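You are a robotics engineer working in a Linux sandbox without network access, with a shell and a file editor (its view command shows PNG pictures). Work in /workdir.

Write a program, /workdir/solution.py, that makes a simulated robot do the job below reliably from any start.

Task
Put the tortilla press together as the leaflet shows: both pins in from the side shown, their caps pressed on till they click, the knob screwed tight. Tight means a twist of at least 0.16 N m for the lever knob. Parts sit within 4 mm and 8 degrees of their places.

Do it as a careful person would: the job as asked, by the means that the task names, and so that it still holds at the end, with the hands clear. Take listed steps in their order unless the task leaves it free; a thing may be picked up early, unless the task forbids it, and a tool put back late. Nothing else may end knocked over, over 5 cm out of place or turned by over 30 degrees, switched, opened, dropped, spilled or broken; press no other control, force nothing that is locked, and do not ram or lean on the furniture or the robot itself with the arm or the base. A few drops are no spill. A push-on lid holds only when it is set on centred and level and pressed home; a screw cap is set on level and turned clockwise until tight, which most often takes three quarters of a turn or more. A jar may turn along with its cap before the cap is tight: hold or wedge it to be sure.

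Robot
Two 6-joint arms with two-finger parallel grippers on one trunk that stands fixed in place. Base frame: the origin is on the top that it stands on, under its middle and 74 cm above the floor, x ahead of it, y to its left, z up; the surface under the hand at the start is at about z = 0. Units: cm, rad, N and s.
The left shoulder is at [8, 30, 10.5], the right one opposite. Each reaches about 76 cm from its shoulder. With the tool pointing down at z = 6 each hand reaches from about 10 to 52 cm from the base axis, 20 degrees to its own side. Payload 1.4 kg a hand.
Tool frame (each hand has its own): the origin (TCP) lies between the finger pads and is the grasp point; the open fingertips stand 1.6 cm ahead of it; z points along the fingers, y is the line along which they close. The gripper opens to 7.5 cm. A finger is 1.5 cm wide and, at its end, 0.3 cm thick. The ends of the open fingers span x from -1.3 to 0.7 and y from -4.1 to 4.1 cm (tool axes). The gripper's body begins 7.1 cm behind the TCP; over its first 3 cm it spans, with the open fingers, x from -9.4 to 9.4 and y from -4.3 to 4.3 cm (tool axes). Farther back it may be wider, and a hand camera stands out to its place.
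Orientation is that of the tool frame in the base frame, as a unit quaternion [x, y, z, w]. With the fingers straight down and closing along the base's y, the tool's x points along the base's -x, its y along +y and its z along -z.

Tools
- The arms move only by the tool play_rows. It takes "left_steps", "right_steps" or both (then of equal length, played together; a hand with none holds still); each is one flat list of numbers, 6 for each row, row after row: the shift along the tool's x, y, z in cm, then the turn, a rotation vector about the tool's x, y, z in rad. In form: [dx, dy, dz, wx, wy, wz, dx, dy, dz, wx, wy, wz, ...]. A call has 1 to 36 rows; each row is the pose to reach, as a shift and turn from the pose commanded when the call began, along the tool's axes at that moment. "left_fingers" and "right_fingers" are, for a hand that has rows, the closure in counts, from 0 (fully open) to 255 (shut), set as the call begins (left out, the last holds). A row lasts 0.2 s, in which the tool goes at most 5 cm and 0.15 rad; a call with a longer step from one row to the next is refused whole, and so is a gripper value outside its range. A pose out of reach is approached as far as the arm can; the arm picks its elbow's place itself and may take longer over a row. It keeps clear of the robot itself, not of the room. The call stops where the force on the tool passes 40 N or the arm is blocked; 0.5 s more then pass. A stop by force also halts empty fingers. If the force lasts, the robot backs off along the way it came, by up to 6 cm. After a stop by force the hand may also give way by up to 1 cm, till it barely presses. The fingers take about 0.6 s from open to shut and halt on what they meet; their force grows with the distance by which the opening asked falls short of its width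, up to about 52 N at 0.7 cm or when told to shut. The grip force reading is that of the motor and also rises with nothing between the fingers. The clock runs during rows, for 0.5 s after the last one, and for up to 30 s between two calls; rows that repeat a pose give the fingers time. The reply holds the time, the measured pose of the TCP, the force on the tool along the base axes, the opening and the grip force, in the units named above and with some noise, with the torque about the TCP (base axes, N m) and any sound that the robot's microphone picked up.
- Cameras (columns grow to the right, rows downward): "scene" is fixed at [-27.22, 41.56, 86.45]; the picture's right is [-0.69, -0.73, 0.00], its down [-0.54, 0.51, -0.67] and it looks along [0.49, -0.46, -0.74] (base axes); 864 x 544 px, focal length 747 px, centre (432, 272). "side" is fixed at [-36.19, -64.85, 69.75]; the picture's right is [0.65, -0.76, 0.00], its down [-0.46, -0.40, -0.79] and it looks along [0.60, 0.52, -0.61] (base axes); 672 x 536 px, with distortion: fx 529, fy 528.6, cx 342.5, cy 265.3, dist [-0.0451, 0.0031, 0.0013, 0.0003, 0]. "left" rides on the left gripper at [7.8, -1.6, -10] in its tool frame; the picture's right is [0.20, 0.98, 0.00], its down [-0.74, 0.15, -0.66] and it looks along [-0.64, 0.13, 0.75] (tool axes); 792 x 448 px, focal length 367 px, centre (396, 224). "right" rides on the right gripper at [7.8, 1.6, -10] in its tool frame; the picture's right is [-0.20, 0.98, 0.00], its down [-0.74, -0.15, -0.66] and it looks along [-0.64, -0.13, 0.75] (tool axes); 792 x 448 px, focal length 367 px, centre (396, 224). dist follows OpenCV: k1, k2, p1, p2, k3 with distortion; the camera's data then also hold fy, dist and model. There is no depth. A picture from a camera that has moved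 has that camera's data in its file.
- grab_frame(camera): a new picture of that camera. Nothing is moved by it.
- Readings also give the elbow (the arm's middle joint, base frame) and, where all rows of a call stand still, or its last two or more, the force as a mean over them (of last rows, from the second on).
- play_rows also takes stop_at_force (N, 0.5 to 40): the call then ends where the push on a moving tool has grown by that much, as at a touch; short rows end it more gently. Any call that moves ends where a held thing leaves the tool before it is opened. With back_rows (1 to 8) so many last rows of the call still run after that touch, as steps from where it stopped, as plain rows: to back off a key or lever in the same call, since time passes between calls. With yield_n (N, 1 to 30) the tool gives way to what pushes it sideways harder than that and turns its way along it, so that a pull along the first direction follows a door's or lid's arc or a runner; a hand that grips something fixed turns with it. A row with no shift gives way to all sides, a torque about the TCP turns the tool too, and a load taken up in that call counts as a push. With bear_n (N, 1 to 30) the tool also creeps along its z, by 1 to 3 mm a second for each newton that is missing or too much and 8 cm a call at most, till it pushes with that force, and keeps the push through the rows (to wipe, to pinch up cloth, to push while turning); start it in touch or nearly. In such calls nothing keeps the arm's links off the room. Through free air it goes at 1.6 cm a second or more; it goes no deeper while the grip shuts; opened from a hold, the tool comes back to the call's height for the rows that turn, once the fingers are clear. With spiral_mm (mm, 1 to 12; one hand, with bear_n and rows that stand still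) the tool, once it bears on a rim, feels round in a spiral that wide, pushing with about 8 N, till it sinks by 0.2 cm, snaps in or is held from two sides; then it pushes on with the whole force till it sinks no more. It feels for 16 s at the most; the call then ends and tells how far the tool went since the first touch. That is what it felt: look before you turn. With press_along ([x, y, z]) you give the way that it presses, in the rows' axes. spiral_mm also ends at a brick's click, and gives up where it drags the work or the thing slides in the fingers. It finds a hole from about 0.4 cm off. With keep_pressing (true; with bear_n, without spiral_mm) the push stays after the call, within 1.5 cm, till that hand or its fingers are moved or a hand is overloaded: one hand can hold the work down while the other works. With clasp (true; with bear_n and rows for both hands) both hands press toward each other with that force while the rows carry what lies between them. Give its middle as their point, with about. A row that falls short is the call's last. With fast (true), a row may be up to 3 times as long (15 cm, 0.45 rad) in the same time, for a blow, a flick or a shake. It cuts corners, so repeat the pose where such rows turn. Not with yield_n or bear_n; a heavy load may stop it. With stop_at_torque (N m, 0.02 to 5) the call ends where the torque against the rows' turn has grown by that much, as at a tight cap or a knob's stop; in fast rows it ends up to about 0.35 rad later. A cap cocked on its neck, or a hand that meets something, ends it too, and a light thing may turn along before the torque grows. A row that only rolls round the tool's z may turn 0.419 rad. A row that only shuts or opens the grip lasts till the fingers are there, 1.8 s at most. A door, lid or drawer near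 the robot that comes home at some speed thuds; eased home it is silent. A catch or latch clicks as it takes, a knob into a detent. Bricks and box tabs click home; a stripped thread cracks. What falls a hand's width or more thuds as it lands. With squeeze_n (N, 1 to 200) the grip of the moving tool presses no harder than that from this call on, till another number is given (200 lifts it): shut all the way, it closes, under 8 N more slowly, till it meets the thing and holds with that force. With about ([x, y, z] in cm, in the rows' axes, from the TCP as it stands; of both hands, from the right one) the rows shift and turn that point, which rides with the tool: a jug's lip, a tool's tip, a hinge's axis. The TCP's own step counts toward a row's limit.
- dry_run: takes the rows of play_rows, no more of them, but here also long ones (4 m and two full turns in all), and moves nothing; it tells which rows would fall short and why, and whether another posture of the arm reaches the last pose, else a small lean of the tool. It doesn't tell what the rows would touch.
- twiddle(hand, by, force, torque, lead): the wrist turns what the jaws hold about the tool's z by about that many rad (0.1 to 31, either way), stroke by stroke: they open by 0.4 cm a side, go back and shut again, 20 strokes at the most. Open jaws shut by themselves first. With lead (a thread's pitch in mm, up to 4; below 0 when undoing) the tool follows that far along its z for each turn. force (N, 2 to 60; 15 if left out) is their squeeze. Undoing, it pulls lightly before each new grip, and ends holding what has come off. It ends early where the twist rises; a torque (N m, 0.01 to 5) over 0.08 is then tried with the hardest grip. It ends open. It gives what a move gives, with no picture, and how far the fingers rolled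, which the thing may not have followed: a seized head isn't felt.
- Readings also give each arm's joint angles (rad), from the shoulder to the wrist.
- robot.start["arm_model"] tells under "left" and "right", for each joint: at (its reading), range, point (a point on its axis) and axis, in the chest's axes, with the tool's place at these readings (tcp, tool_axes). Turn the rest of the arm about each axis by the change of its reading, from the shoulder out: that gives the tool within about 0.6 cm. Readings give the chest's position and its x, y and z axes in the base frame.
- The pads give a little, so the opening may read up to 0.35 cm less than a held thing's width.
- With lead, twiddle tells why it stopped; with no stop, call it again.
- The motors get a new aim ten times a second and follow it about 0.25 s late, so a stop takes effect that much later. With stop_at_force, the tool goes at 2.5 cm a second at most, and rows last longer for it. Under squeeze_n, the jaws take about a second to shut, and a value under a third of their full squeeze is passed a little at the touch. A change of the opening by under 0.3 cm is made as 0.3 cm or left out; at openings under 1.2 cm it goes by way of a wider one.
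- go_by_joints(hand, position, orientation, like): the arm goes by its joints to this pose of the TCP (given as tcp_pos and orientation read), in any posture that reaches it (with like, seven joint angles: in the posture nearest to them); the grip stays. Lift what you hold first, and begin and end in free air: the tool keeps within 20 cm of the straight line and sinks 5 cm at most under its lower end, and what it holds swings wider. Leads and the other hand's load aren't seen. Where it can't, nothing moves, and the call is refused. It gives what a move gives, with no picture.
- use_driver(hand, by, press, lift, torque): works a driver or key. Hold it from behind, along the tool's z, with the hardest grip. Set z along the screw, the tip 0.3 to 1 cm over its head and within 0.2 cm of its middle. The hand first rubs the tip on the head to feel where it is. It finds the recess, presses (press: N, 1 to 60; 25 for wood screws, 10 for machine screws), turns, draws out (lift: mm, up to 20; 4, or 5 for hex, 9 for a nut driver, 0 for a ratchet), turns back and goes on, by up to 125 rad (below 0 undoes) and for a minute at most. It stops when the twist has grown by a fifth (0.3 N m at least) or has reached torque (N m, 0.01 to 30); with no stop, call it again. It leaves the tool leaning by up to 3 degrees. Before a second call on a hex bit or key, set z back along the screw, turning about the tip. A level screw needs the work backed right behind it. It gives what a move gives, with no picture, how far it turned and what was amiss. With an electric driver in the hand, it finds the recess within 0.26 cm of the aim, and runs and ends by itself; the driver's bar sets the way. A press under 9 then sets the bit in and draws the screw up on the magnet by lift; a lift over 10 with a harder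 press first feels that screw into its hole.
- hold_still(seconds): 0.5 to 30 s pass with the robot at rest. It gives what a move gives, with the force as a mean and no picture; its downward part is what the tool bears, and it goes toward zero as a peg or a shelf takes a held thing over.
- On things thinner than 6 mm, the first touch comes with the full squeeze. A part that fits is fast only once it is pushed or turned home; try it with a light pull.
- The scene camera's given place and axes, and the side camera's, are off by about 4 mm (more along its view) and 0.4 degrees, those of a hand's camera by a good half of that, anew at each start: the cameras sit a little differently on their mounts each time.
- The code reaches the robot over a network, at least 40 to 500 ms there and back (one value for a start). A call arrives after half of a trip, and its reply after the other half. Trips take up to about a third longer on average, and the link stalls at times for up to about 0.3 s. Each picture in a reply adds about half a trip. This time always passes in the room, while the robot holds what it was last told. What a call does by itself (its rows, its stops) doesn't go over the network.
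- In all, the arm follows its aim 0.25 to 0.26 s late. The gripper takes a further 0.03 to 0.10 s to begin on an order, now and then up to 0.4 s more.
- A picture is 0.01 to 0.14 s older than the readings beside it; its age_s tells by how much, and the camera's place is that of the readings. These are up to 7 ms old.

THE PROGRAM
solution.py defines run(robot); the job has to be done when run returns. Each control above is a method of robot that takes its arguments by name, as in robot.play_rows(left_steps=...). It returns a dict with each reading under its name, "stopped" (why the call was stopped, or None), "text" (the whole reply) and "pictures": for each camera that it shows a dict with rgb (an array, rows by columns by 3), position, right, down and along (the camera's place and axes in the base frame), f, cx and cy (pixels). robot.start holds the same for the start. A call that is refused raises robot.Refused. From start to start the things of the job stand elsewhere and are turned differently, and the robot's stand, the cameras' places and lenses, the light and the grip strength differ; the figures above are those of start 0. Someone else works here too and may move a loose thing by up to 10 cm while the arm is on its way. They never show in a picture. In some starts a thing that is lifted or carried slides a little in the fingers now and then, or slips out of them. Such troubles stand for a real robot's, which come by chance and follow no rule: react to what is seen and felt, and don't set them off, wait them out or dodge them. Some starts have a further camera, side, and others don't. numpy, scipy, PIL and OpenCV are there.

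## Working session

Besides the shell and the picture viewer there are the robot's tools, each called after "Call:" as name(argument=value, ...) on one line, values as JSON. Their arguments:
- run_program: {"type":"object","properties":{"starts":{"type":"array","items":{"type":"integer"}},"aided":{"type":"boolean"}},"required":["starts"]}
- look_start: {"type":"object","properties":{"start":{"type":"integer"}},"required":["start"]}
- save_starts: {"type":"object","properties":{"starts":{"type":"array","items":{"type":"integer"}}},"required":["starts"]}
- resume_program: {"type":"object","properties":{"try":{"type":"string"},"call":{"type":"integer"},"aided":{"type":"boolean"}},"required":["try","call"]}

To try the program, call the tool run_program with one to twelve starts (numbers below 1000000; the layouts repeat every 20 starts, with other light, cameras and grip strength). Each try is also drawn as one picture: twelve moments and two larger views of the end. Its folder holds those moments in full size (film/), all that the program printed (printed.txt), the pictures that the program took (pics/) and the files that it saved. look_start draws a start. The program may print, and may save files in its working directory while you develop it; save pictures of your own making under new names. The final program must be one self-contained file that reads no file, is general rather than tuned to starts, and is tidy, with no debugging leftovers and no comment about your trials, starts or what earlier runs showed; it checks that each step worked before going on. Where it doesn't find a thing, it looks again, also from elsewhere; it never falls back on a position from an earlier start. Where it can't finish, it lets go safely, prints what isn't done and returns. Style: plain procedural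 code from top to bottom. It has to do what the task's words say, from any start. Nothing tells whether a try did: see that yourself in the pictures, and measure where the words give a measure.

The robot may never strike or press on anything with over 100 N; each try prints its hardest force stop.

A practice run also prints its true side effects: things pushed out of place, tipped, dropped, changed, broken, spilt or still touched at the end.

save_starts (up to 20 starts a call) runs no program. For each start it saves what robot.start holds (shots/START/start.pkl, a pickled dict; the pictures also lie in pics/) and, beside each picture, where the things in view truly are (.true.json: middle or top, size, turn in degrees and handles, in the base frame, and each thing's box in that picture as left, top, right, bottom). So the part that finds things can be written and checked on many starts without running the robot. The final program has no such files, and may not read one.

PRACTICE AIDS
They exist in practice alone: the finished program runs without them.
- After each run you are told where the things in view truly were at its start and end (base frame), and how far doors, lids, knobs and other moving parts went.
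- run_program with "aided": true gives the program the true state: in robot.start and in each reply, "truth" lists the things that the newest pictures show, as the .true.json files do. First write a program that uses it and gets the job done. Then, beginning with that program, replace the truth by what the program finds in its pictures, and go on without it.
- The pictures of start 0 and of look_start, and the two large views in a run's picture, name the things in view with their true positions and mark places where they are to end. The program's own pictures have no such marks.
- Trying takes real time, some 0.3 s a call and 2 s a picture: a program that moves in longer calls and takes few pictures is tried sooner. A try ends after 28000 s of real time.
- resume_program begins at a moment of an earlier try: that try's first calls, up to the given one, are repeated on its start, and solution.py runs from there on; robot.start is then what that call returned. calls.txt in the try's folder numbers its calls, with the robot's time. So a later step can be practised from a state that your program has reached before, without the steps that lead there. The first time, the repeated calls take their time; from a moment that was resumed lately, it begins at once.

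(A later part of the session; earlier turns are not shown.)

```bash
cd /workdir; cat src/e_handling.py
```

```text
# ---------------------------------------------------------------- searching

USER = dict(base='right', plate='left', lever='right', pin='right', cap='left', knob='right')
VIEW_DISTANCE = dict(base=26, plate=23, lever=24, pin=17, cap=17, knob=18)


def overview():
    return [snap(camera) for camera in ('scene', 'side') if camera in S['cameras']]


def usual_area(what):
    """The middle and half size of the area where a kind of part is laid out."""
    if what == 'base':
        return np.mean([T[:2, 3] for T in S['trays'].values()], 0) - (3, 0), (18, 11)
    return S['trays'][USER[what]][:2, 3], TRAY_HALF


def new_fits(pic, name, centre, half):
    """Fits of a lying thing, but for those that only show another, known thing."""
    eye, fits = pic['pose'][:3, 3], []
    for score, T in search(pic, kind(name), centre, half):
        middle = apply(T, MIDDLE[kind(name)])
        twins = [apply(place(other), MIDDLE[kind(name)]) for other in S['things'] if other != name and kind(other) == kind(name)]
        if all(norm(np.cross(twin - eye, unit(middle - eye))) > (1.3 if kind(name) == 'cap' else 3) for twin in twins):
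            fits.append((score, T))
    return fits


def guesses(hand, name, last):
    """Poses to look for a thing at: where it was, what the fixed cameras show, then all over the table."""
    what = kind(name)
    centre, half = usual_area(what)
    if last is not None:
        yield last
    for area in ((centre, half), ((28, usual_area('base')[0][1]), (26, 48))):
        tried = []
        fits = [fit for pic in overview() for fit in new_fits(pic, name, *area)]
        for score, T in sorted(fits, key=lambda fit: -fit[0]):
            if score > 0.33 and len(tried) < 3 and all(norm(diff(T, other) * [1, 1, 1, 5, 5, 5 * (what in ('base', 'plate'))]) > 7 for other in tried):
                tried.append(T)
                yield T
    spots = list(itertools.product((14, 28, 42), usual_area('base')[0][1] + np.arange(-2.5, 2.6) * 15))
    for x, y in sorted(spots, key=lambda spot: norm(spot - (centre if last is None else last[:2, 3])))[:12]:
        yield lying(what, x, y, 0)


def recognise(pic, name, guess):
    """Take the best fit of a lying thing round a guess, if there is a good one."""
    what, results, before = kind(name), [], (dict(S['things']), S['x'].copy(), S['P'].copy())
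    for k, T in enumerate([guess] + [T for _, T in new_fits(pic, name, apply(guess, MIDDLE[what]), (10, 10))[:3]]):
        believe(name, 'table', T, (1.2, 1.2, 0.06), (0.3, 2 if what in ('pin', 'cap') else 0.3, 7))
        results.append((match(pic, name)[0], k, T))
    score, _, T = max(results)
    believe(name, 'table', T, (1.2, 1.2, 0.06), (0.3, 2 if what in ('pin', 'cap') else 0.3, 7))
    found = score > GOOD_FIT[what] + 0.07
    if found:
        correct(*match(pic, name)[1])
    else:
        S['things'], S['x'], S['P'] = before
    trace('observe', pic, name, score * found, 'new')
    return found


def tell_ends(hand, name):
    """Look at an end of a lying cap, and learn from the dark bore or its absence which way round it lies."""
    for end in (-1, 1):
        pic = view(hand, {name: landmarks(name)}, place(name)[:3, :3] @ (end, 0, 0.9), VIEW_DISTANCE['cap'], 7.5)
        if pic and observe(pic, name):
            T = inv(pic['pose']) @ place(name)
            facing, ring = unit(inv(T)[:3, 3])[0], spokes(np.array([1., 0, 0]), 16)
            middle, rim = [colours_at(pic, T, np.vstack([r * ring for r in radii]) + (np.sign(facing) * CAP_HALF, 0, 0))[:, 0]
                           for radii in ((0.08, 0.2), (0.5, 0.6))]
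            if abs(facing) > 0.4 and len(middle) + len(rim) > 56:
                trace('note', 'ends', facing, np.median(rim) - np.percentile(middle, 25))
                if (np.median(rim) - np.percentile(middle, 25) > 0.2) != (facing > 0):
                    believe(name, 'table', level(place(name)) @ turn(z=180), (0.3, 0.3, 0.06), (0.3, 2, 4))
                return True
    return False


def find(hand, name):
    """Look for a lying thing until a hand's camera shows it."""
    what = kind(name)
    last = level(place(name)) if name in S['things'] else S['lost'].get(name)
    for guess in guesses(hand, name, last):
        marks = apply(guess, MODELS[what]['edges'][::len(MODELS[what]['edges']) // 12, :3])
        ring = apply(guess, MIDDLE[what]) + 4 * spokes(np.array([0, 0, 1.]), 8)
        pic = view(hand, {name: np.vstack([marks, ring])}, (-0.3, 0.35 * SIDE[hand] * (what == 'base'), 1), VIEW_DISTANCE[what], 7.5)
        if pic and recognise(pic, name, guess) and (what != 'cap' or tell_ends(hand, name)):
            return
    raise RuntimeError(f'the {what} was not found')


def look_at_base(hand, side):
    pic = 'base' in S['things'] and view(hand, {'base': landmarks('base')}, side, VIEW_DISTANCE['base'], 7.5)
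    return bool(pic) and observe(pic, 'base')


def survey():
    """Find the trays and the large parts, and learn the arms' errors by looking at them from several sides."""
    if not find_trays(overview()):
        play({hand: rows(hand, [S[hand]['q'] + (0, -0.5, 0, -0.2, 0, 0)]) for hand in HANDS})
        if not find_trays(overview()):
            raise RuntimeError('the trays were not found')
    find('right', 'base')
    for hand, side in (('right', (0.6, -0.5, 1)), ('right', (-0.6, -1, 1)), ('left', (-0.3, 0.35, 1)), ('left', (0.6, 0.6, 1))):
        park(OTHER[hand])
        if not look_at_base(hand, side):
            find(hand, 'base')
    for name in ('plate', 'lever', 'knob'):
        find(USER[name], name)
    pic = snap('scene')
    for name in ('base', 'plate', 'lever'):
        score, update = match(pic, name)
        trace('observe', pic, name, score, False)
        if score:
            correct(*update)
    find_trays(S['album'])


# ---------------------------------------------------------------- picking up and putting down

def gripping(point, yaw=0., roll=0., lean=0., pad=0.):
    """The tool's pose with a spot on its pads at a point: pointing down, then leant forward, rolled and yawed."""
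    return shift(*point) @ turn(z=yaw) @ turn(x=roll) @ DOWN @ turn(y=-lean) @ shift(z=-pad)


ROLLS = (0, -12, 12, -24, 24)
GRIPS = dict(
    base=[gripping((x, 0, z - 0.2), yaw, 0, lean, 0.3) for lean in (10, 30, -10) for x, z in (LOW, TALL) for yaw in (0, 180)],
    plate=[gripping((-0.7, 0, 2.45), yaw, 0, lean, 0.7) for yaw in (0, 180) for lean in (0, 15)],
    lever=[gripping((-11.3, 0, 0), yaw, 0, lean, 0.95) for yaw in (0, 180) for lean in (0, 15)],
    pin=[gripping((-0.1, 0, 0), yaw, 0, lean, 0.95) for yaw in (0, -7, -14, 180) for lean in (15, 7, 0, -7)],
    cap=[gripping((-0.15, 0, 0), yaw, 0, lean, 1) for yaw in (0, 10, 180) for lean in (25, 15, 7, 0)],
    knob=[gripping((0, 0, 2.45), yaw, 0, lean, 0.4) for lean in (10, 0, -10) for yaw in sorted(range(-150, 181, 30), key=abs)])


def wide(what):
    """The opening with which a part is approached."""
    return min(7.5, WIDTH[what] + 2.6)


def resting(name):
    """A lying thing's pose; a round thing's is given with its z up, the knob's with no heading."""
    T = place(name)
    return frame(T[:3, 3]) if name == 'knob' else level(T) if kind(name) in ('pin', 'cap') else T


def usable_grips(hand, name, goals):
    """The grips with which a thing can be taken through all poses of one of the goals."""
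    what = kind(name)
    return [G for G in GRIPS[what] if any(all(can_be_at(hand, T @ G, WIDTH[what], THINGS) for T in goal) for goal in goals)]


def first_grip(hand, name, grips, *poses, margin=0.1):
    return next((G for G in grips if all(can_be_at(hand, T @ G, wide(kind(name)), [name], margin) for T in poses)), None)


def free_spots(name):
    """Poses in which a thing could lie clear of the rims and of the other things, the nearest first."""
    what, here = kind(name), apply(place(name), MIDDLE[kind(name)])
    points = MODELS[what]['edges'][::6, :3]
    for dx, dy in sorted(itertools.product(np.arange(-16, 17, 2), repeat=2), key=norm):
        for a in sorted(range(-180, 180, 15), key=lambda a: abs(wrap(a - dict(pin=90, cap=-90).get(what, 0)))):
            T = lying(what, here[0] + dx, here[1] + dy, a)
            spread_out = apply(T, points)
            if rim_distance(spread_out).min() > 1.2 and room_distance(spread_out + (0, 0, 3)).min() > 1.5 \
                    and things_distance(spread_out, [name]).min() > 2:
                yield T


def grasp(hand, name, G):
    """Shut the fingers on a thing, looking at it on the way down."""
    what = kind(name)
    travel(hand, shift(z=5) @ resting(name) @ G, wide(what))
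    for height in (2.2, 0):
        if not observe(snap(hand), name):
            glide(hand, shift(z=5 - 2 * height) @ tool_pose(hand))
            find(hand, name)
            raise RuntimeError(f'the {what} had moved')
        goal = shift(z=height) @ resting(name) @ G
        if not glide(hand, goal, stop_at_force=12) or not height and not settle(hand, goal, 0.13 if what in ('pin', 'cap') else 0.3):
            glide(hand, shift(z=5) @ goal)
            raise RuntimeError(f'the fingers met something at the {what}')
    set_fingers(hand, WIDTH[what] + 0.5)
    set_fingers(hand, 0, squeeze_n=200)
    trace('grasp', hand, name, diff(inv(G), relative(name, hand)))
    if not -0.5 < gap(hand) - WIDTH[what] < 0.25:
        set_fingers(hand, wide(what))
        glide(hand, shift(z=5) @ tool_pose(hand))
        raise RuntimeError(f'the grip on the {what} failed')
    squared = inv(G) @ turn(z=wrap(2 * heading(G)) / 2)
    believe(name, hand, squared, (0.2, 0.03, 0.2), (0.5, 2.5, 0.5))


def let_go(hand, on='table', spare=2.):
    """Stop pushing, open the fingers and lift them off the thing, which then counts as lying on another."""
    name = held_by(hand)
    relax(hand)
    T = relative(name, on)
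    if on == 'table':
        T = lying(kind(name), *apply(T, MIDDLE[kind(name)])[:2], heading(T))
    believe(name, on, T, *(((0.7, 0.7, 0.05), (0.3, 0.3, 4)) if on == 'table' else (0.2, 1.5)))
    set_fingers(hand, min(7.5, WIDTH[kind(name)] + spare))
    S[hand]['ahead'] = []
    glide(hand, shift(z=4) @ tool_pose(hand))


def holding(name, pose):
    """The tool's pose that puts the thing it holds at a pose."""
    return pose @ inv(relative(name, parent(name)))


def set_down(hand, pose):
    name = held_by(hand)
    travel(hand, holding(name, shift(z=3) @ pose))
    settle(hand, holding(name, shift(z=1) @ pose), 0.3)
    glide(hand, holding(name, shift(z=-0.4) @ pose), 0.5)
    let_go(hand)


def pick_up(name, goals):
    """Lift a thing in a grip that suits one of the goals; where none can be had, lay it down better first."""
    hand = USER[kind(name)]
    if parent(name) == hand:
        return
    park(OTHER[hand])
    if name not in S['things']:
        find(hand, name)
    useful = usable_grips(hand, name, goals)
    if not useful:
        raise RuntimeError(f'the place for the {kind(name)} is out of reach')
    for _ in range(3):
        G, spot = first_grip(hand, name, useful, resting(name)), None
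        if G is None:
            possible = [G for G in GRIPS[kind(name)] if first_grip(hand, name, [G], resting(name)) is not None]
            spots = (T for T in free_spots(name) if possible and first_grip(hand, name, useful, T, margin=0.25) is not None)
            spot = next((T for T in spots if first_grip(hand, name, possible, T) is not None), None)
            if spot is None:
                raise RuntimeError(f'the {kind(name)} cannot be gripped where it lies')
            G = first_grip(hand, name, possible, spot)
        grasp(hand, name, G)
        glide(hand, shift(z=4.5) @ tool_pose(hand), 1)
        observe(snap(hand), name)
        if spot is None:
            return
        set_down(hand, spot)
    raise RuntimeError(f'the {kind(name)} could not be turned to a good grip')
```

```bash
cd /workdir; cat src/d_motion.py
```

```text
# ---------------------------------------------------------------- keeping clear

def rim_distance(points):
    """How far points are from the nearest tray rim, seen from above."""
    return np.min([np.abs((np.abs(apply(inv(T), points)[..., :2]) - TRAY_HALF).max(-1) + 0.6) - 0.6
                   for T in S['trays'].values()], 0)


def room_distance(points):
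    """How far points are from the table, the trays, the trunk, and the room kept free round the trays for what stands there."""
    x, y, z = np.moveaxis(points, -1, 0)
    left, right = [S['trays'][hand][:2, 3] for hand in HANDS]
    beyond = np.maximum(y - left[1], right[1] - y) - TRAY_HALF[1]
    far = max(left[0], right[0]) + TRAY_HALF[0]
    return np.min([z - TRAY_FLOOR, np.maximum(rim_distance(points), z - 1.6),
                   np.maximum(2.5 - beyond, z - 7.5), np.maximum(7 - beyond, z - 12.5),
                   np.maximum((far + 0.5 * z - x) / 1.12, np.abs(y - (left[1] + right[1]) / 2) - 23),
                   np.hypot(x + 0.3 * np.maximum(z - 8, 0), y) - np.where(z < 10, 5.5, 3.5)], 0)


def things_distance(points, ignore=()):
    d = np.full(len(points), 20.)
    for name in S['things']:
        if name not in ignore:
            local = apply(inv(place(name)), points)
            corners = MODELS[kind(name)]['edges'][:, :3]
            near = (np.maximum(corners.min(0) - local, local - corners.max(0)) < 10).all(1)
            if near.any():
                d[near] = np.minimum(d[near], distance_to(MODELS[kind(name)], local[near]))
    return d


def between(a, b):
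    """The least gap between each ball of a and the balls of b."""
    return (norm(a[..., None, :3] - b[..., None, :, :3], axis=-1) - b[..., None, :, 3]).min(-1) - a[..., 3]


def claimed(hand):
    """The balls round an arm where it is and where it is about to go."""
    return body_balls(hand, [true_joints(hand)] + S[hand]['ahead'], gap(hand)).reshape(-1, 4)


def clearance(hand, joints, opening, ignore=()):
    """The room left round an arm for each row of true joint angles. Fingers and load may come 1 cm nearer than the rest."""
    held = held_by(hand)
    balls = body_balls(hand, joints, opening)
    wrist, shoulder = [balls[:, k, :2] - balls[:, -1, :2] for k in (17, -2)]
    room = np.minimum(between(balls[:, HAND_BALLS], balls[:, SHOULDER_BALLS]).min(1), (wrist * unit(shoulder)).sum(1) - 8)
    allowance = np.zeros(balls.shape[1])
    allowance[FINGER_BALLS], allowance[SHOULDER_BALLS] = 1, 9
    if held and held not in ignore:
        points = MODELS[kind(held)]['edges'][:, :3]
        points = apply(relative(held, hand), points[::len(points) // 40 + 1])
        cargo = apply(chain(hand, joints)[0], points)
        balls = np.hstack([balls, np.pad(cargo, ((0, 0), (0, 0), (0, 1)))])
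        allowance = np.r_[allowance, np.ones(len(points))]
    things = things_distance(balls[..., :3].reshape(-1, 3), (held, *ignore)).reshape(balls.shape[:2])
    fixed = np.minimum(room_distance(balls[..., :3]), things) - balls[..., 3] + allowance
    if OTHER[hand] not in ignore:
        fixed = np.minimum(fixed, between(balls, claimed(OTHER[hand])))
    return np.minimum(room, fixed.min(1))


def can_be_at(hand, T, opening, ignore=(), margin=0.1):
    """Whether a hand reaches a pose and has room there, once the other arm is out of the way."""
    q, spare = solve_arm(hand, T)
    return spare > margin and clearance(hand, [q], opening, (OTHER[hand], *ignore))[0] > 0.7


# ---------------------------------------------------------------- moving

STIFFNESS = np.array([8000, 8000, 8000, 1000, 1000, 1000.])  # of the joints, N cm a rad
STICTION = np.array([6, 10, 12, 7, 4, 4]) / 1000             # rad
DOWN = frame(R=np.diag([-1., 1, -1]))


def take_in(reply):
    """Note a reply's readings, and whether a click was heard."""
    S['reply'] = reply
    S['clicked'] |= any(line.startswith('heard') and ('snap' in line or 'click' in line) for line in reply['text'].split('\n'))
    for hand in HANDS:
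        note_joints(hand, tool_reading(reply, hand))
    return reply


def lose(name, words):
    """Forget a thing that has fallen, but for the spot where the search for it will begin."""
    T = place(name)
    S['lost'][name] = lying(kind(name), *apply(T, MIDDLE[kind(name)])[:2], heading(T))
    del S['things'][name]
    raise RuntimeError(f'the {kind(name)} {words}')


def check_grips():
    for hand in HANDS:
        name = held_by(hand)
        if name and gap(hand) < 0.5 * WIDTH[kind(name)]:
            lose(name, f'slipped out of the {hand} hand')


def play(paths, **options):
    """Lead one or both hands through lists of poses as they are read. False if that was cut short."""
    n = max(map(len, paths.values()))
    for first in range(0, n, 20):
        part = {hand: [poses[k * len(poses) // n] for k in range(first, min(n, first + 20))] for hand, poses in paths.items()}
        steps = {hand + '_steps': [float(v) for T in poses for v in diff(np.eye(4), inv(S[hand]['command']) @ T)]
                 for hand, poses in part.items()}
        reply = take_in(S['robot'].play_rows(**steps, **options))
        cut = reply['stopped'] or 'out of reach' in reply['text']
        for hand, poses in part.items():
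            S[hand]['command'] = tool_reading(reply, hand) if cut else poses[-1]
        trace('play', part, options, reply)
        if cut:
            take_in(S['robot'].hold_still(seconds=0.5))
        check_grips()
        if cut:
            return False
    return True


def rows(hand, stations, pace=4.):
    """Rows of at most pace cm from the commanded pose through a list of true joint angles."""
    q = solve_arm(hand, S[hand]['command'], S[hand]['q'])[0]
    q, poses = q + joint_errors(hand, q, S['x']), [S[hand]['command']]
    for goal in stations:
        n, longest = 0, 2
        while longest > 1:
            n = max(n + 1, int(n * longest))
            leg = [as_read(hand, step) for step in np.linspace(q, goal, n + 1)[1:]]
            longest = max(max(norm(d[:3]) / pace, norm(d[3:]) / 0.14) for d in map(diff, poses[-1:] + leg, leg))
        q, poses = goal, poses + leg
    return poses[1:]


def joints_at(hand, T):
    q, margin = solve_arm(hand, T, S[hand]['q'])
    if margin < -0.06:
        raise RuntimeError(f'the {hand} hand cannot reach')
    return q


def straight(hand, T):
    """Joint angles along the straight line from where the tool is to T."""
    here = tool_pose(hand)
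    d = diff(here, T)
    n = int(max(norm(d[:3]) / 3, norm(d[3:]) / 0.13)) + 1
    return [joints_at(hand, moved(here, d * (k + 1) / n)) for k in range(n)]


def glide(hand, T, pace=1.5, **options):
    return play({hand: rows(hand, straight(hand, T), pace)}, **options)


def dither(q):
    """A fading tremble about q that frees the joints from their friction."""
    return [q + a * STICTION for a in (1, 1, -0.75, -0.75, 0.5, 0.5, -0.25, -0.25, 0)]


def creep(hand, *stations):
    """Go slowly through joint angles that may lie beyond a touch, trembling at each."""
    return play({hand: rows(hand, [q for station in stations for q in dither(station)], 0.4)})


def settle(hand, T, tolerance=0.1, pace=1.5):
    """Bring the tool to T through free air, and take out what it rests off its command."""
    for k in range(4):
        stations = straight(hand, T)
        if not play({hand: rows(hand, stations + dither(stations[-1]), pace)}):
            return False
        miss = diff(tool_pose(hand), T)
        trace('settle', hand, miss)
        if norm(miss[:3]) > 2:
            return False
        miss = norm(miss * [1, 1, 1, 5, 5, 5])
        command = S[hand]['command']
        S[hand]['command'] = moved(command, np.clip(miss / 0.2, 0.3, 1) * diff(command, tool_reading(S['reply'], hand)))
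        if miss < tolerance:
            break
    return miss < 0.3


def pushing(hand, T, point, force):
    """The joint angles to command so that the springy arm, held up at T, pushes on a point without tilting."""
    q = joints_at(hand, T)
    _, axes, points = chain(hand, q)
    return q + np.cross(axes, point - points) @ force / STIFFNESS


def relax(*hands):
    """Command the hands to where they are, so that they stop pushing."""
    play({hand: rows(hand, [true_joints(hand)], 1.5) for hand in hands})


def fingers(hand, opening):
    return {hand + '_fingers': int(round(255 * (1 - opening / 7.5)))}


def set_fingers(hand, opening, **options):
    play({hand: [S[hand]['command']] * 3}, **fingers(hand, opening), **options)


def raised(hand, q, z):
    T = chain(hand, q)[0]
    limits = S[hand]['range']
    return np.clip(solve_arm(hand, shift(z=max(0, z - T[2, 3])) @ T, q)[0], np.minimum(q, limits[:, 0] + 0.1),
                   np.maximum(q, limits[:, 1] - 0.1))


def route(hand, goal, opening):
    """Stations in joint angles that lead to goal clear of everything, or None: direct, raised, or found by random trees."""
    start, limits, rng = true_joints(hand), S[hand]['range'], S['rng']
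    ends = clearance(hand, [start, goal], opening) - 0.4

    def free(*stations):
        joints = np.vstack([np.linspace(a, b, int(np.abs(b - a).max() / 0.04) + 2) for a, b in zip(stations, stations[1:])])
        needed = np.min([end + 8 * np.abs(joints - q)[:, :5].max(1) for end, q in zip(ends, (start, goal))], 0)
        return (clearance(hand, joints, opening) > np.minimum(needed, 2.5)).all()

    if ends[1] < 0:
        return None
    if free(start, goal):
        return [goal]
    for z in (9, 12, 15, 19):
        stations = [raised(hand, start, z), raised(hand, goal, z), goal]
        if free(start, *stations):
            return stations
    trees = [[start]], [[goal]]
    for k in range(300):
        path = trees[k % 2][rng.integers(len(trees[k % 2]))]
        q = np.clip(path[-1] + rng.normal(0, 0.25, 6) - (0, 0.1, 0, 0, 0, 0), limits[:, 0] + 0.1, limits[:, 1] - 0.1)
        if -1.2 < q[0] < 1.6 and q[2] > 0.8 and 0.6 < q[4] < 2.5 and free(path[-1], q):
            trees[k % 2].append(path + [q])
            meeting = min(trees[1 - k % 2], key=lambda other: norm((other[-1] - q)[:4]))
            if free(q, meeting[-1]):
                stations = (path + [q] + meeting[::-1])[::1 - 2 * (k % 2)]
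                for j in range(len(stations) - 2, 0, -1):
                    if free(stations[j - 1], stations[j + 1]):
                        del stations[j]
                return stations[1:]
    return None


def follow(hand, stations, opening=None):
    poses = rows(hand, [q for q in stations for _ in range(2)][:-1], 3 if held_by(hand) else 4.8)
    options = {} if opening is None else fingers(hand, opening)
    wait = [S[hand]['command']] * (0 if opening is None else int(abs(opening - gap(hand)) / 3))
    if not play({hand: wait + poses}, **options):
        raise RuntimeError(f'the {hand} hand was stopped on its way')
    reading = tool_reading(S['reply'], hand)
    if norm(diff(S[hand]['command'], reading)[:3]) > 0.5:
        S[hand]['command'] = reading


def idle(hand):
    return not held_by(hand) and not S[hand]['ahead']


def travel(hand, T, opening=None, ask=True):
    """Go to T by a free way, asking the other hand to make room if need be; empty fingers take an opening."""
    goal, margin = solve_arm(hand, T)
    stations = route(hand, goal, gap(hand) if opening is None else opening) if margin > 0 else None
    if stations:
        follow(hand, stations, opening)
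    elif margin > 0 and ask and idle(OTHER[hand]):
        park(OTHER[hand])
        travel(hand, T, opening, ask=False)
    else:
        raise RuntimeError(f'the {hand} hand found no free way')


def approach(hand, poses, opening=None):
    """Travel to the first pose, where the hand is clear of the work, and keep the room for the others free."""
    withdraw(hand)
    joints = [solve_arm(hand, T)[0] for T in poses]
    if between(body_balls(hand, joints, gap(hand)), claimed(OTHER[hand])).min() < 3 and idle(OTHER[hand]):
        park(OTHER[hand])
    travel(hand, poses[0], opening)
    S[hand]['ahead'] = joints


def withdraw(hand):
    """Go straight back to where the last approach ended."""
    joints, S[hand]['ahead'] = S[hand]['ahead'], []
    if joints:
        glide(hand, chain(hand, joints[0])[0], 1)


def park(hand):
    """Take a hand out of the other one's way, to hang over its own side."""
    if abs(tool_pose(hand)[1, 3]) < 27 or tool_pose(hand)[2, 3] < 9:
        travel(hand, shift(30, SIDE[hand] * 31, 16) @ DOWN @ turn(y=-15), ask=False)


# ---------------------------------------------------------------- looking

def landmarks(name, near=None, within=4.):
    """Some points on a thing, all over it or near a place."""
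    points = apply(place(name), MODELS[kind(name)]['edges'][:, :3])
    if near is not None:
        points = points[norm(points - near, axis=1) < within]
    return points[::len(points) // 16 + 1]


def view_costs(hand, joints, marks, side, distance, opening):
    """How badly each posture serves to see marks ({thing: points}) from a side and a distance, and the room it lacks."""
    points, owners = np.vstack(list(marks.values())), np.repeat(list(marks), [len(p) for p in marks.values()])
    tools, camera = chain(hand, joints)[0], mount(hand)
    eyes, local = (tools @ camera)[:, :3, 3], apply(inv(tools), points)
    seen = apply(inv(camera), local)
    angles = np.arctan2(seen[..., :2], seen[..., 2:])
    outside = np.maximum(np.abs(angles) - (0.72, 0.45), 0).sum(2)
    lost = hidden(model(*map(hull, finger_pieces(opening))), camera[:3, 3], local.reshape(-1, 3))
    starts, ends = np.repeat(eyes, len(points), 0), np.tile(points, (len(eyes), 1))
    for name in S['things']:
        back = inv(place(name))
        lost |= hidden(MODELS[kind(name)], apply(back, starts), apply(back, ends)) & np.tile(owners != name, len(eyes))
    for *centre, r in body_balls(OTHER[hand], true_joints(OTHER[hand]), gap(OTHER[hand]))[HAND_BALLS]:
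        along = np.clip(((centre - starts) * (ends - starts)).sum(1) / ((ends - starts) ** 2).sum(1), 0, 1)
        lost |= norm(starts + along[:, None] * (ends - starts) - centre, axis=1) < 0.9 * r
    lost = lost.reshape(outside.shape) | (outside > 0) | (angles[..., 1] > 0.3)
    sights = eyes - points.mean(0)
    ranges = norm(sights, axis=1) / distance
    lack = np.maximum(np.maximum(3.3 - clearance(hand, joints, opening), (9 if opening > 7 else 6) - tools[:, 2, 3]), 0)
    cost = 2 * np.maximum(ranges, ranges ** -3) + (np.arccos(0.9999 * unit(sights) @ unit(side)) / 0.6) ** 2
    cost += 5 * (lost + outside).mean(1) + 0.7 * angles[..., 0].mean(1) ** 2 + lack
    return cost + 1.5 * (1 + tools[:, 2, 2]) ** 2 + 0.15 * norm(joints - true_joints(hand), axis=1), lack


def viewpoint(hand, marks, *wishes):
    """True joint angles for a good view, bred from random postures; None if none has room."""
    rng, errors = S['rng'], joint_errors(hand, S[hand]['q'], S['x'])
    low = np.maximum(S[hand]['range'][:, 0] + errors + 0.12, (-1, -9, 0.85, -9, 0.7, -9))
    high = np.minimum(S[hand]['range'][:, 1] + errors - 0.12, (1.45, 9, 9, 9, 2.4, 9))
    out = np.vstack(list(marks.values())).mean(0) - S[hand]['point'][0]
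    facing = np.arctan2(out[1], out[0]) * S[hand]['axis'][0][2]
    best = rng.normal((facing, 0.1, 1.8, 1, 1.57, 0), (0.4, 0.4, 0.4, 0.3, 0.3, 1.3), (500, 6))
    for step in (0, 0.2, 0.14, 0.08, 0.04):
        joints = np.repeat(best, 500 // len(best), 0)
        joints = np.clip(joints + rng.normal(0, step, (500, 6)) * (0.6, 0.7, 0.7, 1, 1, 2), low, high)
        cost, lack = view_costs(hand, joints, marks, *wishes)
        best = joints[np.argsort(cost)[:25]]
    k = np.argmin(cost + 99 * (lack > 0.3))
    return joints[k] if lack[k] <= 0.3 else None


def view(hand, marks, side, distance, opening=1.3):
    """Take a picture of marks with an empty hand's camera."""
    for _ in range(3):
        goal = viewpoint(hand, marks, side, distance, opening)
        stations = goal is not None and route(hand, goal, opening)
        if stations:
            follow(hand, stations, opening)
            pic = snap(hand)
            if gap(hand) > 7.45:
                observe_fingers(pic)
            return pic
    return None
```

```bash
cd /workdir; cat src/f_steps.py src/z_run.py
```

```text
# ---------------------------------------------------------------- the base

def base_way(sense):
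    """Poses through which the base slides, turning one way or the other, to where both hands can work on it."""
    T, middle = place('base'), usual_area('base')[0][1]
    free = (S['trays']['left'][1, 3] - S['trays']['right'][1, 3]) / 2 - TRAY_HALF[1] - 2
    start, way = np.array([T[0, 3], T[1, 3], sense * (sense * heading(T) % 360)]), []
    for t in np.linspace(0, 1, 25):
        x, y, a = start + (np.array([27.5, 0, 0]) - start) * [min(1, 2 * t), t, t]
        spare = np.clip(free - max(8.25, 12 * abs(np.sin(np.radians(a))) + 2.6 * abs(np.cos(np.radians(a)))), 0, 5)
        way.append(shift(x, y + min(1, 4 * t) * (np.clip(y, middle - spare, middle + spare) - y)) @ turn(z=a))
    return way


def set_out_base():
    """Slide the base by a hinge until the tall one is the far one, as in the leaflet."""
    for _ in range(4):
        miss = diff(place('base'), base_way(1)[-1])
        if norm(miss[:2]) < 3.5 and abs(heading(place('base'))) < 8:
            return
        plans = []
        for sense, hand, (k, G) in itertools.product((1, -1), HANDS, enumerate(GRIPS['base'])):
            way, turning = base_way(sense), sense * heading(place('base')) % 360
            if turning < 220 and can_be_at(hand, shift(z=5) @ way[0] @ G, 7.5, THINGS):
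                way = list(itertools.takewhile(lambda T: all(can_be_at(hand, shift(z=z) @ T @ G, 7.5, THINGS) for z in (0, 4)), way))
                plans.append(((25 - len(way)) * 10 + turning / 10 + k, sense, hand, k, way))
        if not plans or len(min(plans)[4]) < 4:
            raise RuntimeError('the base is out of reach')
        _, _, hand, k, way = min(plans)
        G = GRIPS['base'][k]
        park(OTHER[hand])
        grasp(hand, 'base', G)
        stations = [solve_arm(hand, T @ G)[0] for T in way[1:]]
        play({hand: rows(hand, stations + stations[-1:], 1)})
        let_go(hand, spare=3)
        if not look_at_base(hand, (-0.2, 0.4 * SIDE[hand], 1)):
            find(hand, 'base')
    raise RuntimeError('the base did not come to its place')


# ---------------------------------------------------------------- the plate and the lever

SEAT = dict(plate=shift(-0.01, 0, 2.3), lever=shift(TALL[0], 0, TALL[1]) @ turn(y=-0.5))
KNUCKLE = dict(plate=(-10.2, 0, 1.05), lever=(0, 0, 0))
HINGE = {'plate': LOW, 'pin 1': LOW, 'cap 1': LOW, 'lever': TALL, 'pin 2': TALL, 'cap 2': TALL}


def on_axis(name, y=0.):
    """A point on the axis of a part's hinge, in the base's axes."""
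    return np.array([HINGE[name][0], y, HINGE[name][1]])


def knuckle_miss(name):
    return apply(relative(name, 'base'), KNUCKLE[name]) - on_axis(name)


def watch(hand, names, near=None, side=None, distance=15):
    """Observe things with a hand's camera; given a spot and a side in the base's axes, go and look from there."""
    if near is None:
        pic = snap(hand)
    else:
        marks = {name: landmarks(name, apply(place('base'), near), 8 if kind(name) == 'pin' else 4.5) for name in names}
        pic = view(hand, marks, place('base')[:3, :3] @ side, distance)
    return bool(pic) and all([observe(pic, name) for name in names])


def inspect(hand, names, near, sides, views=2):
    """Watch things from one side after the other, till enough views have shown them all."""
    good, k = 0, ARM_SLOT[OTHER[hand]] + PLAY
    S['P'][k, k] += 2 * ARM_SIGMA[PLAY] ** 2  # these views are to count more than the other hand's own
    for side in sides:
        good += watch(hand, names, near, side)
        if good == views:
            break
    if not good:
        raise RuntimeError(f'the {kind(names[-1])} and the base were not seen together')


def lower_knuckle(hand, name):
    """Lower a held part till its knuckle lies between the lugs and against the wall behind them."""
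    helper, outward, high = OTHER[hand], np.sign(HINGE[name][0]), 6.5 if name == 'plate' else 4.5

    def aim(x, y, z):
        return holding(name, place('base') @ shift(x * outward, y, z) @ SEAT[name])

    approach(hand, [aim(-0.4, 0, high), aim(0, 0, 0)])
    watch(hand, [name])
    inspect(helper, ['base', name], on_axis(name) + (0, 0, 3), [(0.3 * outward, SIDE[helper], 1), (0, 0, 1)], 1)
    settle(hand, aim(-0.4, 0, 3), 0.2)
    inspect(helper, ['base', name], on_axis(name) + (0, 0, 1.5), [(outward, 0, 0.9), (0, 0.5 * SIDE[helper], 1)], 1)
    drift = 0
    for y in (0, 0, 0.12, -0.12, 0.24, -0.24):
        y -= drift
        settle(hand, aim(-0.4, y, 2.6), 0.08)
        creep(hand, *[joints_at(hand, aim(-0.4, y, z)) for z in (2.3, 1.9, 1.3)])
        drift = np.clip(knuckle_miss(name)[1] - y, -0.15, 0.15)
        trace('note', 'knuckle', y, knuckle_miss(name))
        watch(hand, [name])
        watch(helper, ['base', name])
        trace('note', 'knuckle', y, knuckle_miss(name))
        if knuckle_miss(name)[2] < 1.6:
            break
    else:
        raise RuntimeError(f'the {name} did not go between the lugs')
    creep(hand, *[joints_at(hand, aim(x, y, z)) for x, z in ((-0.3, 0.15), (0.6, 0.05), (0.6, -0.3))])
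    doubt('base', (0.1, 0.1, 0), (0, 0, 0.5))


def knuckle_seated(name):
    helper, outward = OTHER[USER[name]], np.sign(HINGE[name][0])
    inspect(helper, ['base', name], on_axis(name), [(0.2 * outward, 0.5 * SIDE[helper], 1), (-0.5, SIDE[helper], 1)], 1)
    trace('note', 'seated', knuckle_miss(name))
    return (np.abs(knuckle_miss(name) - (0.1 * outward, 0, -0.1)) < (0.27, 0.35, 0.4)).all()


def fit_hinged(name):
    if parent(name) == 'base' and knuckle_seated(name):
        return
    pick_up(name, [[place('base') @ shift(z=z) @ SEAT[name] for z in (0, 4.5)]])
    lower_knuckle(USER[name], name)
    let_go(USER[name], 'base')
    if not knuckle_seated(name):
        raise RuntimeError(f'the {name} is not in line with its hinge')


# ---------------------------------------------------------------- the pins

PIN_HOME = PIN_TIP - HEAD  # how far a pin's tip is past the first lug's face when its head touches that
FEELING = np.array([(0, 0)] + [(r * np.cos(a), r * np.sin(a)) for r, n in ((1, 6), (2, 10))
                               for a in np.arange(n) * 2 * np.pi / n + np.pi / 2])


def pin_seat(name, depth=PIN_HOME, off=(0, 0)):
    """A pin's pose on the base with its tip so deep in the hinge."""
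    return shift(*on_axis(name, depth - LUG_OUT - PIN_TIP) + (off[0], 0, off[1])) @ turn(z=90)


def pin_tip(name):
    """Where a pin's tip is from the mouth of its bore, in the base's axes."""
    return apply(relative(name, 'base'), (PIN_TIP, 0, 0)) - on_axis(name, -LUG_OUT)


def rolled(seats):
    return [[place('base') @ T @ turn(x=roll) for T in seats] for roll in ROLLS]


def best_roll(name, seats):
    """The turn of a held round part about its axis that leaves the arm's joints most room at some seats."""
    room = [min(0.45, *(solve_arm(parent(name), holding(name, T))[1] for T in poses)) for poses in rolled(seats)]
    return turn(x=ROLLS[np.argmax(np.array(room) - np.abs(ROLLS) / 200)])


def ease_grip(name):
    """Let a pin that binds line itself up in its bore, and grip it anew. Gives how far it is off the axis."""
    relax('right')
    set_fingers('right', WIDTH['pin'] + 0.6)
    set_fingers('right', 0)
    head = relative(name, 'base')
    straightened = frame(head[:3, 3], rotm(np.cross(head[:3, 0], (0, 1, 0)) * (1, 0, 0)) @ head[:3, :3])
    believe(name, 'right', inv(tool_pose('right')) @ place('base') @ straightened, (0.1, 0.03, 0.1), (0.5, 1, 0.5))
    return pin_tip(name)[::2]


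def fit_pin(name):
    """Line a pin up with its bore, feel for the mouth, and slide the pin as far in as the fingers allow."""
    seats = [pin_seat(name, -2), pin_seat(name, 5.5)]
    if parent(name) == 'base':
        return
    pick_up(name, rolled(seats))
    roll = best_roll(name, seats)

    def aim(depth, off=(0, 0)):
        return holding(name, place('base') @ pin_seat(name, depth, off) @ roll)

    approach('right', [aim(-2), aim(5.5), aim(5.5, (0, 4))])
    watch('right', ['base'])
    settle('right', aim(-1), 0.2)
    inward = -np.sign(HINGE[name][0])
    inspect('left', ['base', name], on_axis(name, -LUG_OUT), [(inward, 0.2, 0.7), (0, 0.5, 1), (-inward, 0.5, 1)])
    for off in 0.14 * FEELING:
        settle('right', aim(-0.4, off), 0.08)
        creep('right', *[joints_at('right', aim(depth, off)) for depth in (0.15, 0.9)])
        trace('note', 'feel', np.array(off), pin_tip(name))
        if pin_tip(name)[1] > 0.5 and watch('left', ['base']) and pin_tip(name)[1] > 0.5:
            break
    else:
        raise RuntimeError('the pin did not find its bore')
    off, wiggles = pin_tip(name)[::2], 0
    while pin_tip(name)[1] < 4.85:
        depth = pin_tip(name)[1]
        T = aim(min(depth + 1.4, 5.6), off + 0.25 * FEELING[wiggles])
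        creep('right', joints_at('right', T))
        seen = watch('left', ['base'])
        trace('note', 'push', wiggles, pin_tip(name), np.degrees(diff(aim(0), tool_pose('right'))[3:]))
        wiggles = wiggles + 1 if pin_tip(name)[1] < depth + 0.4 else 0
        if wiggles > 8 or not seen:
            raise RuntimeError('the pin stuck in its hinge')
        if wiggles == 1 and depth > 2:
            off = ease_grip(name)
    let_go('right', 'base', 1.4)
    believe(name, 'base', pin_seat(name, pin_tip(name)[1]), (0.3, 0.03, 0.03), 0.3)


BACKING = [shift(-HEAD - 0.15) @ turn(y=-tilt) @ gripping((0, 0, 0), yaw, pad=1.6)
           for tilt in (50, 40) for yaw in (-90, 90, -70, 70, -110, 110)]


def push_pin_home(name):
    """Push on a pin's head with the tips of the shut right fingers, and stay there."""
    def aim(depth):
        return place('base') @ pin_seat(name, depth) @ B

    for B in BACKING:
        if all(can_be_at('right', aim(depth), 0, THINGS, 0.25) for depth in (3, PIN_HOME)):
            break
    else:
        raise RuntimeError("the pin's head is out of reach")
    depth = pin_tip(name)[1]
    approach('right', [shift(z=1.5) @ aim(depth - 2), aim(PIN_HOME)], 0)
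    settle('right', aim(depth - 0.6), 0.2)
    creep('right', pushing('right', aim(PIN_HOME), aim(PIN_HOME)[:3, 3], 1.5 * place('base')[:3, 1]))
    short = diff(tool_pose('right'), aim(PIN_HOME))[:3] @ place('base')[:3, 1]
    trace('note', 'home', diff(aim(PIN_HOME), tool_pose('right')))
    believe(name, 'base', pin_seat(name, PIN_HOME - max(0, short)), (0.2, 0.03, 0.03), 0.3)
    if short > 0.7:
        raise RuntimeError('the pin did not go home')


# ---------------------------------------------------------------- the caps

CAP_HOME = PIN_HOME - 2 * LUG_OUT


def cap_seat(name, depth, off=(0, 0)):
    """A cap's pose on the base with the pin's tip so deep in it."""
    return shift(*on_axis(name, PIN_HOME - LUG_OUT + CAP_HALF - depth) + (off[0], 0, off[1])) @ turn(z=-90)


def cap_depth(name):
    return cap_seat(name, 0)[1, 3] - relative(name, 'base')[1, 3]


def fit_cap(name):
    """Slide a cap onto its pin, and press both together between the hands till the cap clicks."""
    pin, seats = name.replace('cap', 'pin'), [cap_seat(name, -2), cap_seat(name, CAP_HOME)]
    if parent(name) == 'base':
        return
    pick_up(name, rolled(seats))
    roll = best_roll(name, seats)

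    def aim(depth, off=(0, 0)):
        return holding(name, place('base') @ cap_seat(name, depth, off) @ roll)

    def press(depth, force):
        push, point = force * place('base')[:3, 1], place(name)[:3, 3]
        return play({'left': rows('left', [pushing('left', aim(depth, off), point, -push)], 1),
                     'right': rows('right', [pushing('right', backing, point, push)], 1)})

    approach('left', [aim(-2), aim(CAP_HOME)])
    watch('left', [name, 'base'])
    settle('left', aim(-0.6), 0.2)
    watch('left', ['base', name])
    inward = -np.sign(HINGE[name][0])
    inspect('right', ['base', name], on_axis(name, LUG_OUT + 1), [(inward, -0.3, 0.7), (0, -0.5, 1), (-inward, -0.5, 1)])
    push_pin_home(pin)
    backing, S['clicked'] = tool_pose('right'), False
    for off in 0.16 * FEELING:
        settle('left', aim(-0.4, off), 0.08)
        creep('left', *[joints_at('left', aim(depth, off)) for depth in (0.15, 0.8, 1.5)])
        trace('note', 'cap', off, diff(cap_seat(name, 0) @ roll, relative(name, 'base')))
        if cap_depth(name) > 0.75 and norm((relative(name, 'base') - cap_seat(name, 0))[:3:2, 3]) < 0.6:
            break
        watch('left', [name])
    else:
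        raise RuntimeError('the cap did not find its pin')
    for force in range(4, 25, 2):
        went_on = press(min(cap_depth(name), CAP_HOME), force)
        trace('note', 'press', force, diff(cap_seat(name, 0) @ roll, relative(name, 'base'))[:3], diff(backing, tool_pose('right'))[:3],
              S['reply']['left_contact_force'], S['reply']['right_contact_force'])
        if S['clicked'] or not went_on or norm(diff(backing, tool_pose('right'))[:3]) > 1:
            break
    press(CAP_HOME if S['clicked'] else 0.8, 0)
    doubt('base', (0.15, 0.3, 0), (0, 0, 1))
    withdraw('right')
    if not S['clicked']:
        raise RuntimeError('the cap did not click')
    let_go('left', 'base', 1.4)
    believe(pin, 'base', pin_seat(pin), 0.03, 0.3)
    believe(name, 'base', cap_seat(name, CAP_HOME), 0.03, 0.3)
    inspect('left', ['base'], on_axis(name), [(0, 0.4, 1), (-0.6, 0.4, 1)], 1)


# ---------------------------------------------------------------- the knob

THREAD, PITCH = 0.75, 0.125  # the knob's way along the thread, in all and for a turn
TWIST = 0.3                  # N m beyond what free turning takes; 0.16 are asked for, and the reading is rough


def knob_seat(height, off=(0, 0)):
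    return place('lever') @ shift(STUD + off[0], off[1], BOSS_TOP + height)


def knob_miss():
    return relative('knob', 'lever')[:3, 3] - (STUD, 0, BOSS_TOP)


def knob_grip(height, a):
    """The right tool's pose on the knob, at a heading."""
    return knob_seat(height) @ turn(z=a) @ GRIPS['knob'][0]


def look_at_knob():
    inspect('left', ['base', 'lever', 'knob'], apply(SEAT['lever'], (STUD, 0, 2)), [(-0.5, 1, 0.5), (1, 0.5, 0.5), (0.3, 1, 0.6)])


def steady_press(headings):
    """Hold the press by the far cap with the left hand, well clear of the right hand's strokes."""
    swing = body_balls('right', [solve_arm('right', knob_grip(0, a))[0] for a in headings], wide('knob')).reshape(-1, 4)
    poses = [place('cap 2') @ turn(x=roll) @ G for G in GRIPS['cap'][:4] for roll in ROLLS]
    poses = [T for T in poses if all(can_be_at('left', shift(z=z) @ T, wide('cap'), THINGS) for z in (0, 4))]
    room = [min(5, between(body_balls('left', solve_arm('left', T)[0], wide('cap')), swing).min()) for T in poses]
    trace('note', 'steady', max(room, default=0))
    if max(room, default=0) < 1:
        raise RuntimeError('the press cannot be held')
    T, before = poses[np.argmax(room)], place('base')
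    approach('left', [shift(z=4) @ T, T], wide('cap'))
    watch('left', ['base'])
    settle('left', place('base') @ inv(before) @ T, 0.2)
    set_fingers('left', WIDTH['cap'] + 0.5)
    set_fingers('left', WIDTH['cap'] - 0.35)


def stroke_headings():
    """The knob's headings, clockwise, through which the right hand can turn it in one stroke."""
    def possible(a):
        return all(can_be_at('right', knob_grip(z, a), wide('knob'), THINGS, 0.04) for z in (0, 2.5))

    run = max((list(run) for good, run in itertools.groupby(np.arange(210, -70, -7.5), possible) if good), key=len, default=[])
    if len(run) < 8:
        raise RuntimeError('the place for the knob is out of reach')
    return run[max(1, (len(run) - 20) // 2):-1][:20]


def start_knob(headings):
    """Feel the stud's top with the knob's rim, then dab the knob down until it sinks below that."""
    pick_up('knob', [[knob_seat(0) @ turn(z=a)] for a in range(0, 360, 30)])
    facing = headings[0] + 180 - heading(inv(relative('knob', 'right')))

    def aim(height, off=(0, 0)):
        return holding('knob', knob_seat(height, off) @ turn(z=facing))

    def dab(off, height):
        settle('right', aim(height + 0.4, off), 0.08)
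        creep('right', *[joints_at('right', aim(height - depth, off)) for depth in (0.05, 0.48)])
        trace('note', 'dab', np.array(off), knob_miss(), S['reply']['right_contact_force'])
        return tool_pose('right')[2, 3]

    approach('right', [aim(2.5), aim(0)])
    watch('right', ['knob', 'base', 'lever'])
    settle('right', aim(1.9), 0.2)
    look_at_knob()
    dab((0.75, 0), STUD_TOP - BOSS_TOP)
    top = knob_miss()[2]
    if abs(top - STUD_TOP + BOSS_TOP) < 0.35:
        for off in 0.14 * FEELING:
            dab(off, top)
            before = knob_miss()[2]
            if before < top - 0.17:
                return
            watch('left', ['base', 'lever'])
            trace('truth', 'knob')
            top += knob_miss()[2] - before
    raise RuntimeError('the knob did not find its stud')


def shut_on_knob(squeeze):
    set_fingers('right', 0, squeeze_n=squeeze)
    if gap('right') < 1:
        lose('knob', 'came off its stud')


def take_knob(a):
    """Come down on the knob where it sits on its stud, and grip it lightly."""
    T = knob_grip(max(0, knob_miss()[2]), a)
    approach('right', [knob_grip(3.3, a), T], wide('knob'))
    if not settle('right', T, 0.2):
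        raise RuntimeError('the fingers met something at the knob')
    shut_on_knob(15)


def shift_grip(headings, squeeze):
    """Open the fingers, swing them back round the knob to the first heading, and shut them."""
    set_fingers('right', WIDTH['knob'] + 1.8)
    now = headings[0] - 70 + wrap(heading(tool_pose('right')) - heading(knob_grip(0, headings[0] - 70)))
    stations = [solve_arm('right', knob_grip(knob_miss()[2], a))[0] for a in np.linspace(now, headings[0], 11)[1:]]
    play({'right': rows('right', stations + stations[-1:])})
    shut_on_knob(squeeze)


def screw_knob(headings, G):
    """Turn the knob stroke by stroke in a light grip; where it resists, twist it on slowly in a hard one until it is tight."""
    free = [0.1]
    for _ in range(int(1.6 * 360 * THREAD / PITCH / (headings[0] - headings[-1]))):
        bearing = (inv(knob_seat(0)) @ tool_pose('right') @ inv(G))[2, 3] - 0.15
        stroke = [solve_arm('right', knob_seat(bearing) @ turn(z=a + 180 - heading(G)) @ G) for a in headings[1:]]
        stations = [q for q, _ in itertools.takewhile(lambda posture: posture[1] > 0, stroke)] or [true_joints('right')]
        went_on, G = play({'right': rows('right', stations)}, stop_at_torque=0.15), GRIPS['knob'][0]
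        height = max(0, knob_miss()[2] - PITCH * (headings[0] - headings[-1]) / 360)
        believe('knob', 'lever', shift(STUD, 0, BOSS_TOP + height), (0.05, 0.05, 0.3), 1)
        trace('note', 'stroke', bearing, height, S['reply']['right_torque'][2])
        if went_on and S['reply']['right_torque'][2] < np.median(free) + 0.1:
            free.append(S['reply']['right_torque'][2])
        else:
            shift_grip(headings, 200)
            for a in headings[0] - np.arange(2, 40, 2):
                play({'right': rows('right', [joints_at('right', knob_grip(height, a))])})
                trace('note', 'twist', a, S['reply']['right_torque'][2])
                if S['reply']['right_torque'][2] > np.median(free) + TWIST:
                    return
        shift_grip(headings, 15)
    raise RuntimeError('the knob did not get tight')


def expect_lever_straight():
    T = relative('lever', 'base')
    believe('lever', 'base', shift(T[0, 3], 0, T[2, 3]) @ turn(y=-np.degrees(T[2, 0])), (0.05, 0.2, 0.05), (0.3, 0.3, 1))


def centre_lever():
    """Lead the lever by the gripped knob to the middle of its sideways play."""
    expect_lever_straight()
    miss = diff(tool_pose('right') @ inv(GRIPS['knob'][0]), knob_seat(0))[:3] * (1, 1, 0)
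    settle('right', moved(tool_pose('right'), np.r_[miss, 0, 0, miss @ place('base')[:3, 1] / STUD]), 0.15)


def fit_knob():
    headings = stroke_headings()
    if parent('knob') == 'lever':
        look_at_knob()
        take_knob(headings[0])
    else:
        start_knob(headings)
    steady_press(headings)
    G = inv(relative('knob', 'right'))
    believe('knob', 'lever', shift(STUD, 0, BOSS_TOP + np.clip(knob_miss()[2], 0, THREAD)), 0.05, 1)
    expect_lever_straight()
    screw_knob(headings, G)
    relax('right')
    centre_lever()
    set_fingers('left', wide('cap'))
    withdraw('left')
    leave_knob()
    if knob_miss()[2] > 0.35:
        raise RuntimeError('the knob is not down on the lever')


def leave_knob():
    relax('right')
    set_fingers('right', wide('knob'))
    S['right']['ahead'] = []
    glide('right', shift(z=3) @ tool_pose('right'))
    look_at_knob()
    trace('note', 'knob', knob_miss(), relative('knob', 'base')[:3, 3])


def straighten_lever():
    """See that the lever lies along the middle of the press."""
    for _ in range(3):
        if abs(relative('knob', 'base')[1, 3]) < 0.22:
            return
        take_knob(stroke_headings()[0])
        centre_lever()
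        leave_knob()
    raise RuntimeError('the lever lies askew')


# ---------------------------------------------------------------- the job

STEPS = [('find the base', survey), ('set the base out', set_out_base), ('fit the plate', fit_hinged, 'plate'),
         ('fit the first pin', fit_pin, 'pin 1'), ('fit the first cap', fit_cap, 'cap 1'), ('fit the lever', fit_hinged, 'lever'),
         ('fit the second pin', fit_pin, 'pin 2'), ('fit the second cap', fit_cap, 'cap 2'), ('fit the knob', fit_knob),
         ('straighten the lever', straighten_lever)]


def draw_back():
    """Stop pushing, let go of the press and draw back from it."""
    relax(*HANDS)
    for hand in HANDS:
        if held_by(hand) == 'base':
            let_go(hand)
        if S[hand]['ahead'] and not held_by(hand) and gap(hand) > 0.5:
            set_fingers(hand, min(7.5, gap(hand) + 2))
        withdraw(hand)


def regroup():
    """After trouble: draw back and see where the base is."""
    draw_back()
    if 'plate' in (*S['things'], *S['lost']):
        hand = 'right' if held_by('left') else 'left'
        if not held_by(OTHER[hand]):
            park(OTHER[hand])
        if not look_at_base(hand, (0, 0.6 * SIDE[hand], 1)):
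            find(hand, 'base')


def lay_down(hand):
    """Put what a hand still holds on a free spot."""
    name = held_by(hand)
    for T in free_spots(name) if name else ():
        if all(can_be_at(hand, holding(name, shift(z=z) @ T), gap(hand) + 2, [name]) for z in (0, 4)):
            return set_down(hand, T)


def attempt(words, step, *arguments):
    try:
        step(*arguments)
    except (RuntimeError, S['robot'].Refused) as trouble:
        print(f'Trouble ({words}): {trouble}')
        trace('note', 'TROUBLE', trouble)
        return False
    return True


def work_through(steps):
    """Do the steps in their order, each in up to four attempts, and end with the hands empty and clear."""
    for k, step in enumerate(steps):
        trace('stage', step[0])
        for _ in range(4):
            if attempt(*step):
                break
            attempt('draw back', regroup)
        else:
            print('Not done:', ', '.join(words for words, *_ in steps[k:]))
            break
    else:
        print('The press is put together.')
    for hand in HANDS:
        attempt('let go', lay_down, hand)
        attempt('take the hands clear', park, hand)


def run(robot):
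    begin(robot)
    work_through(STEPS)
```

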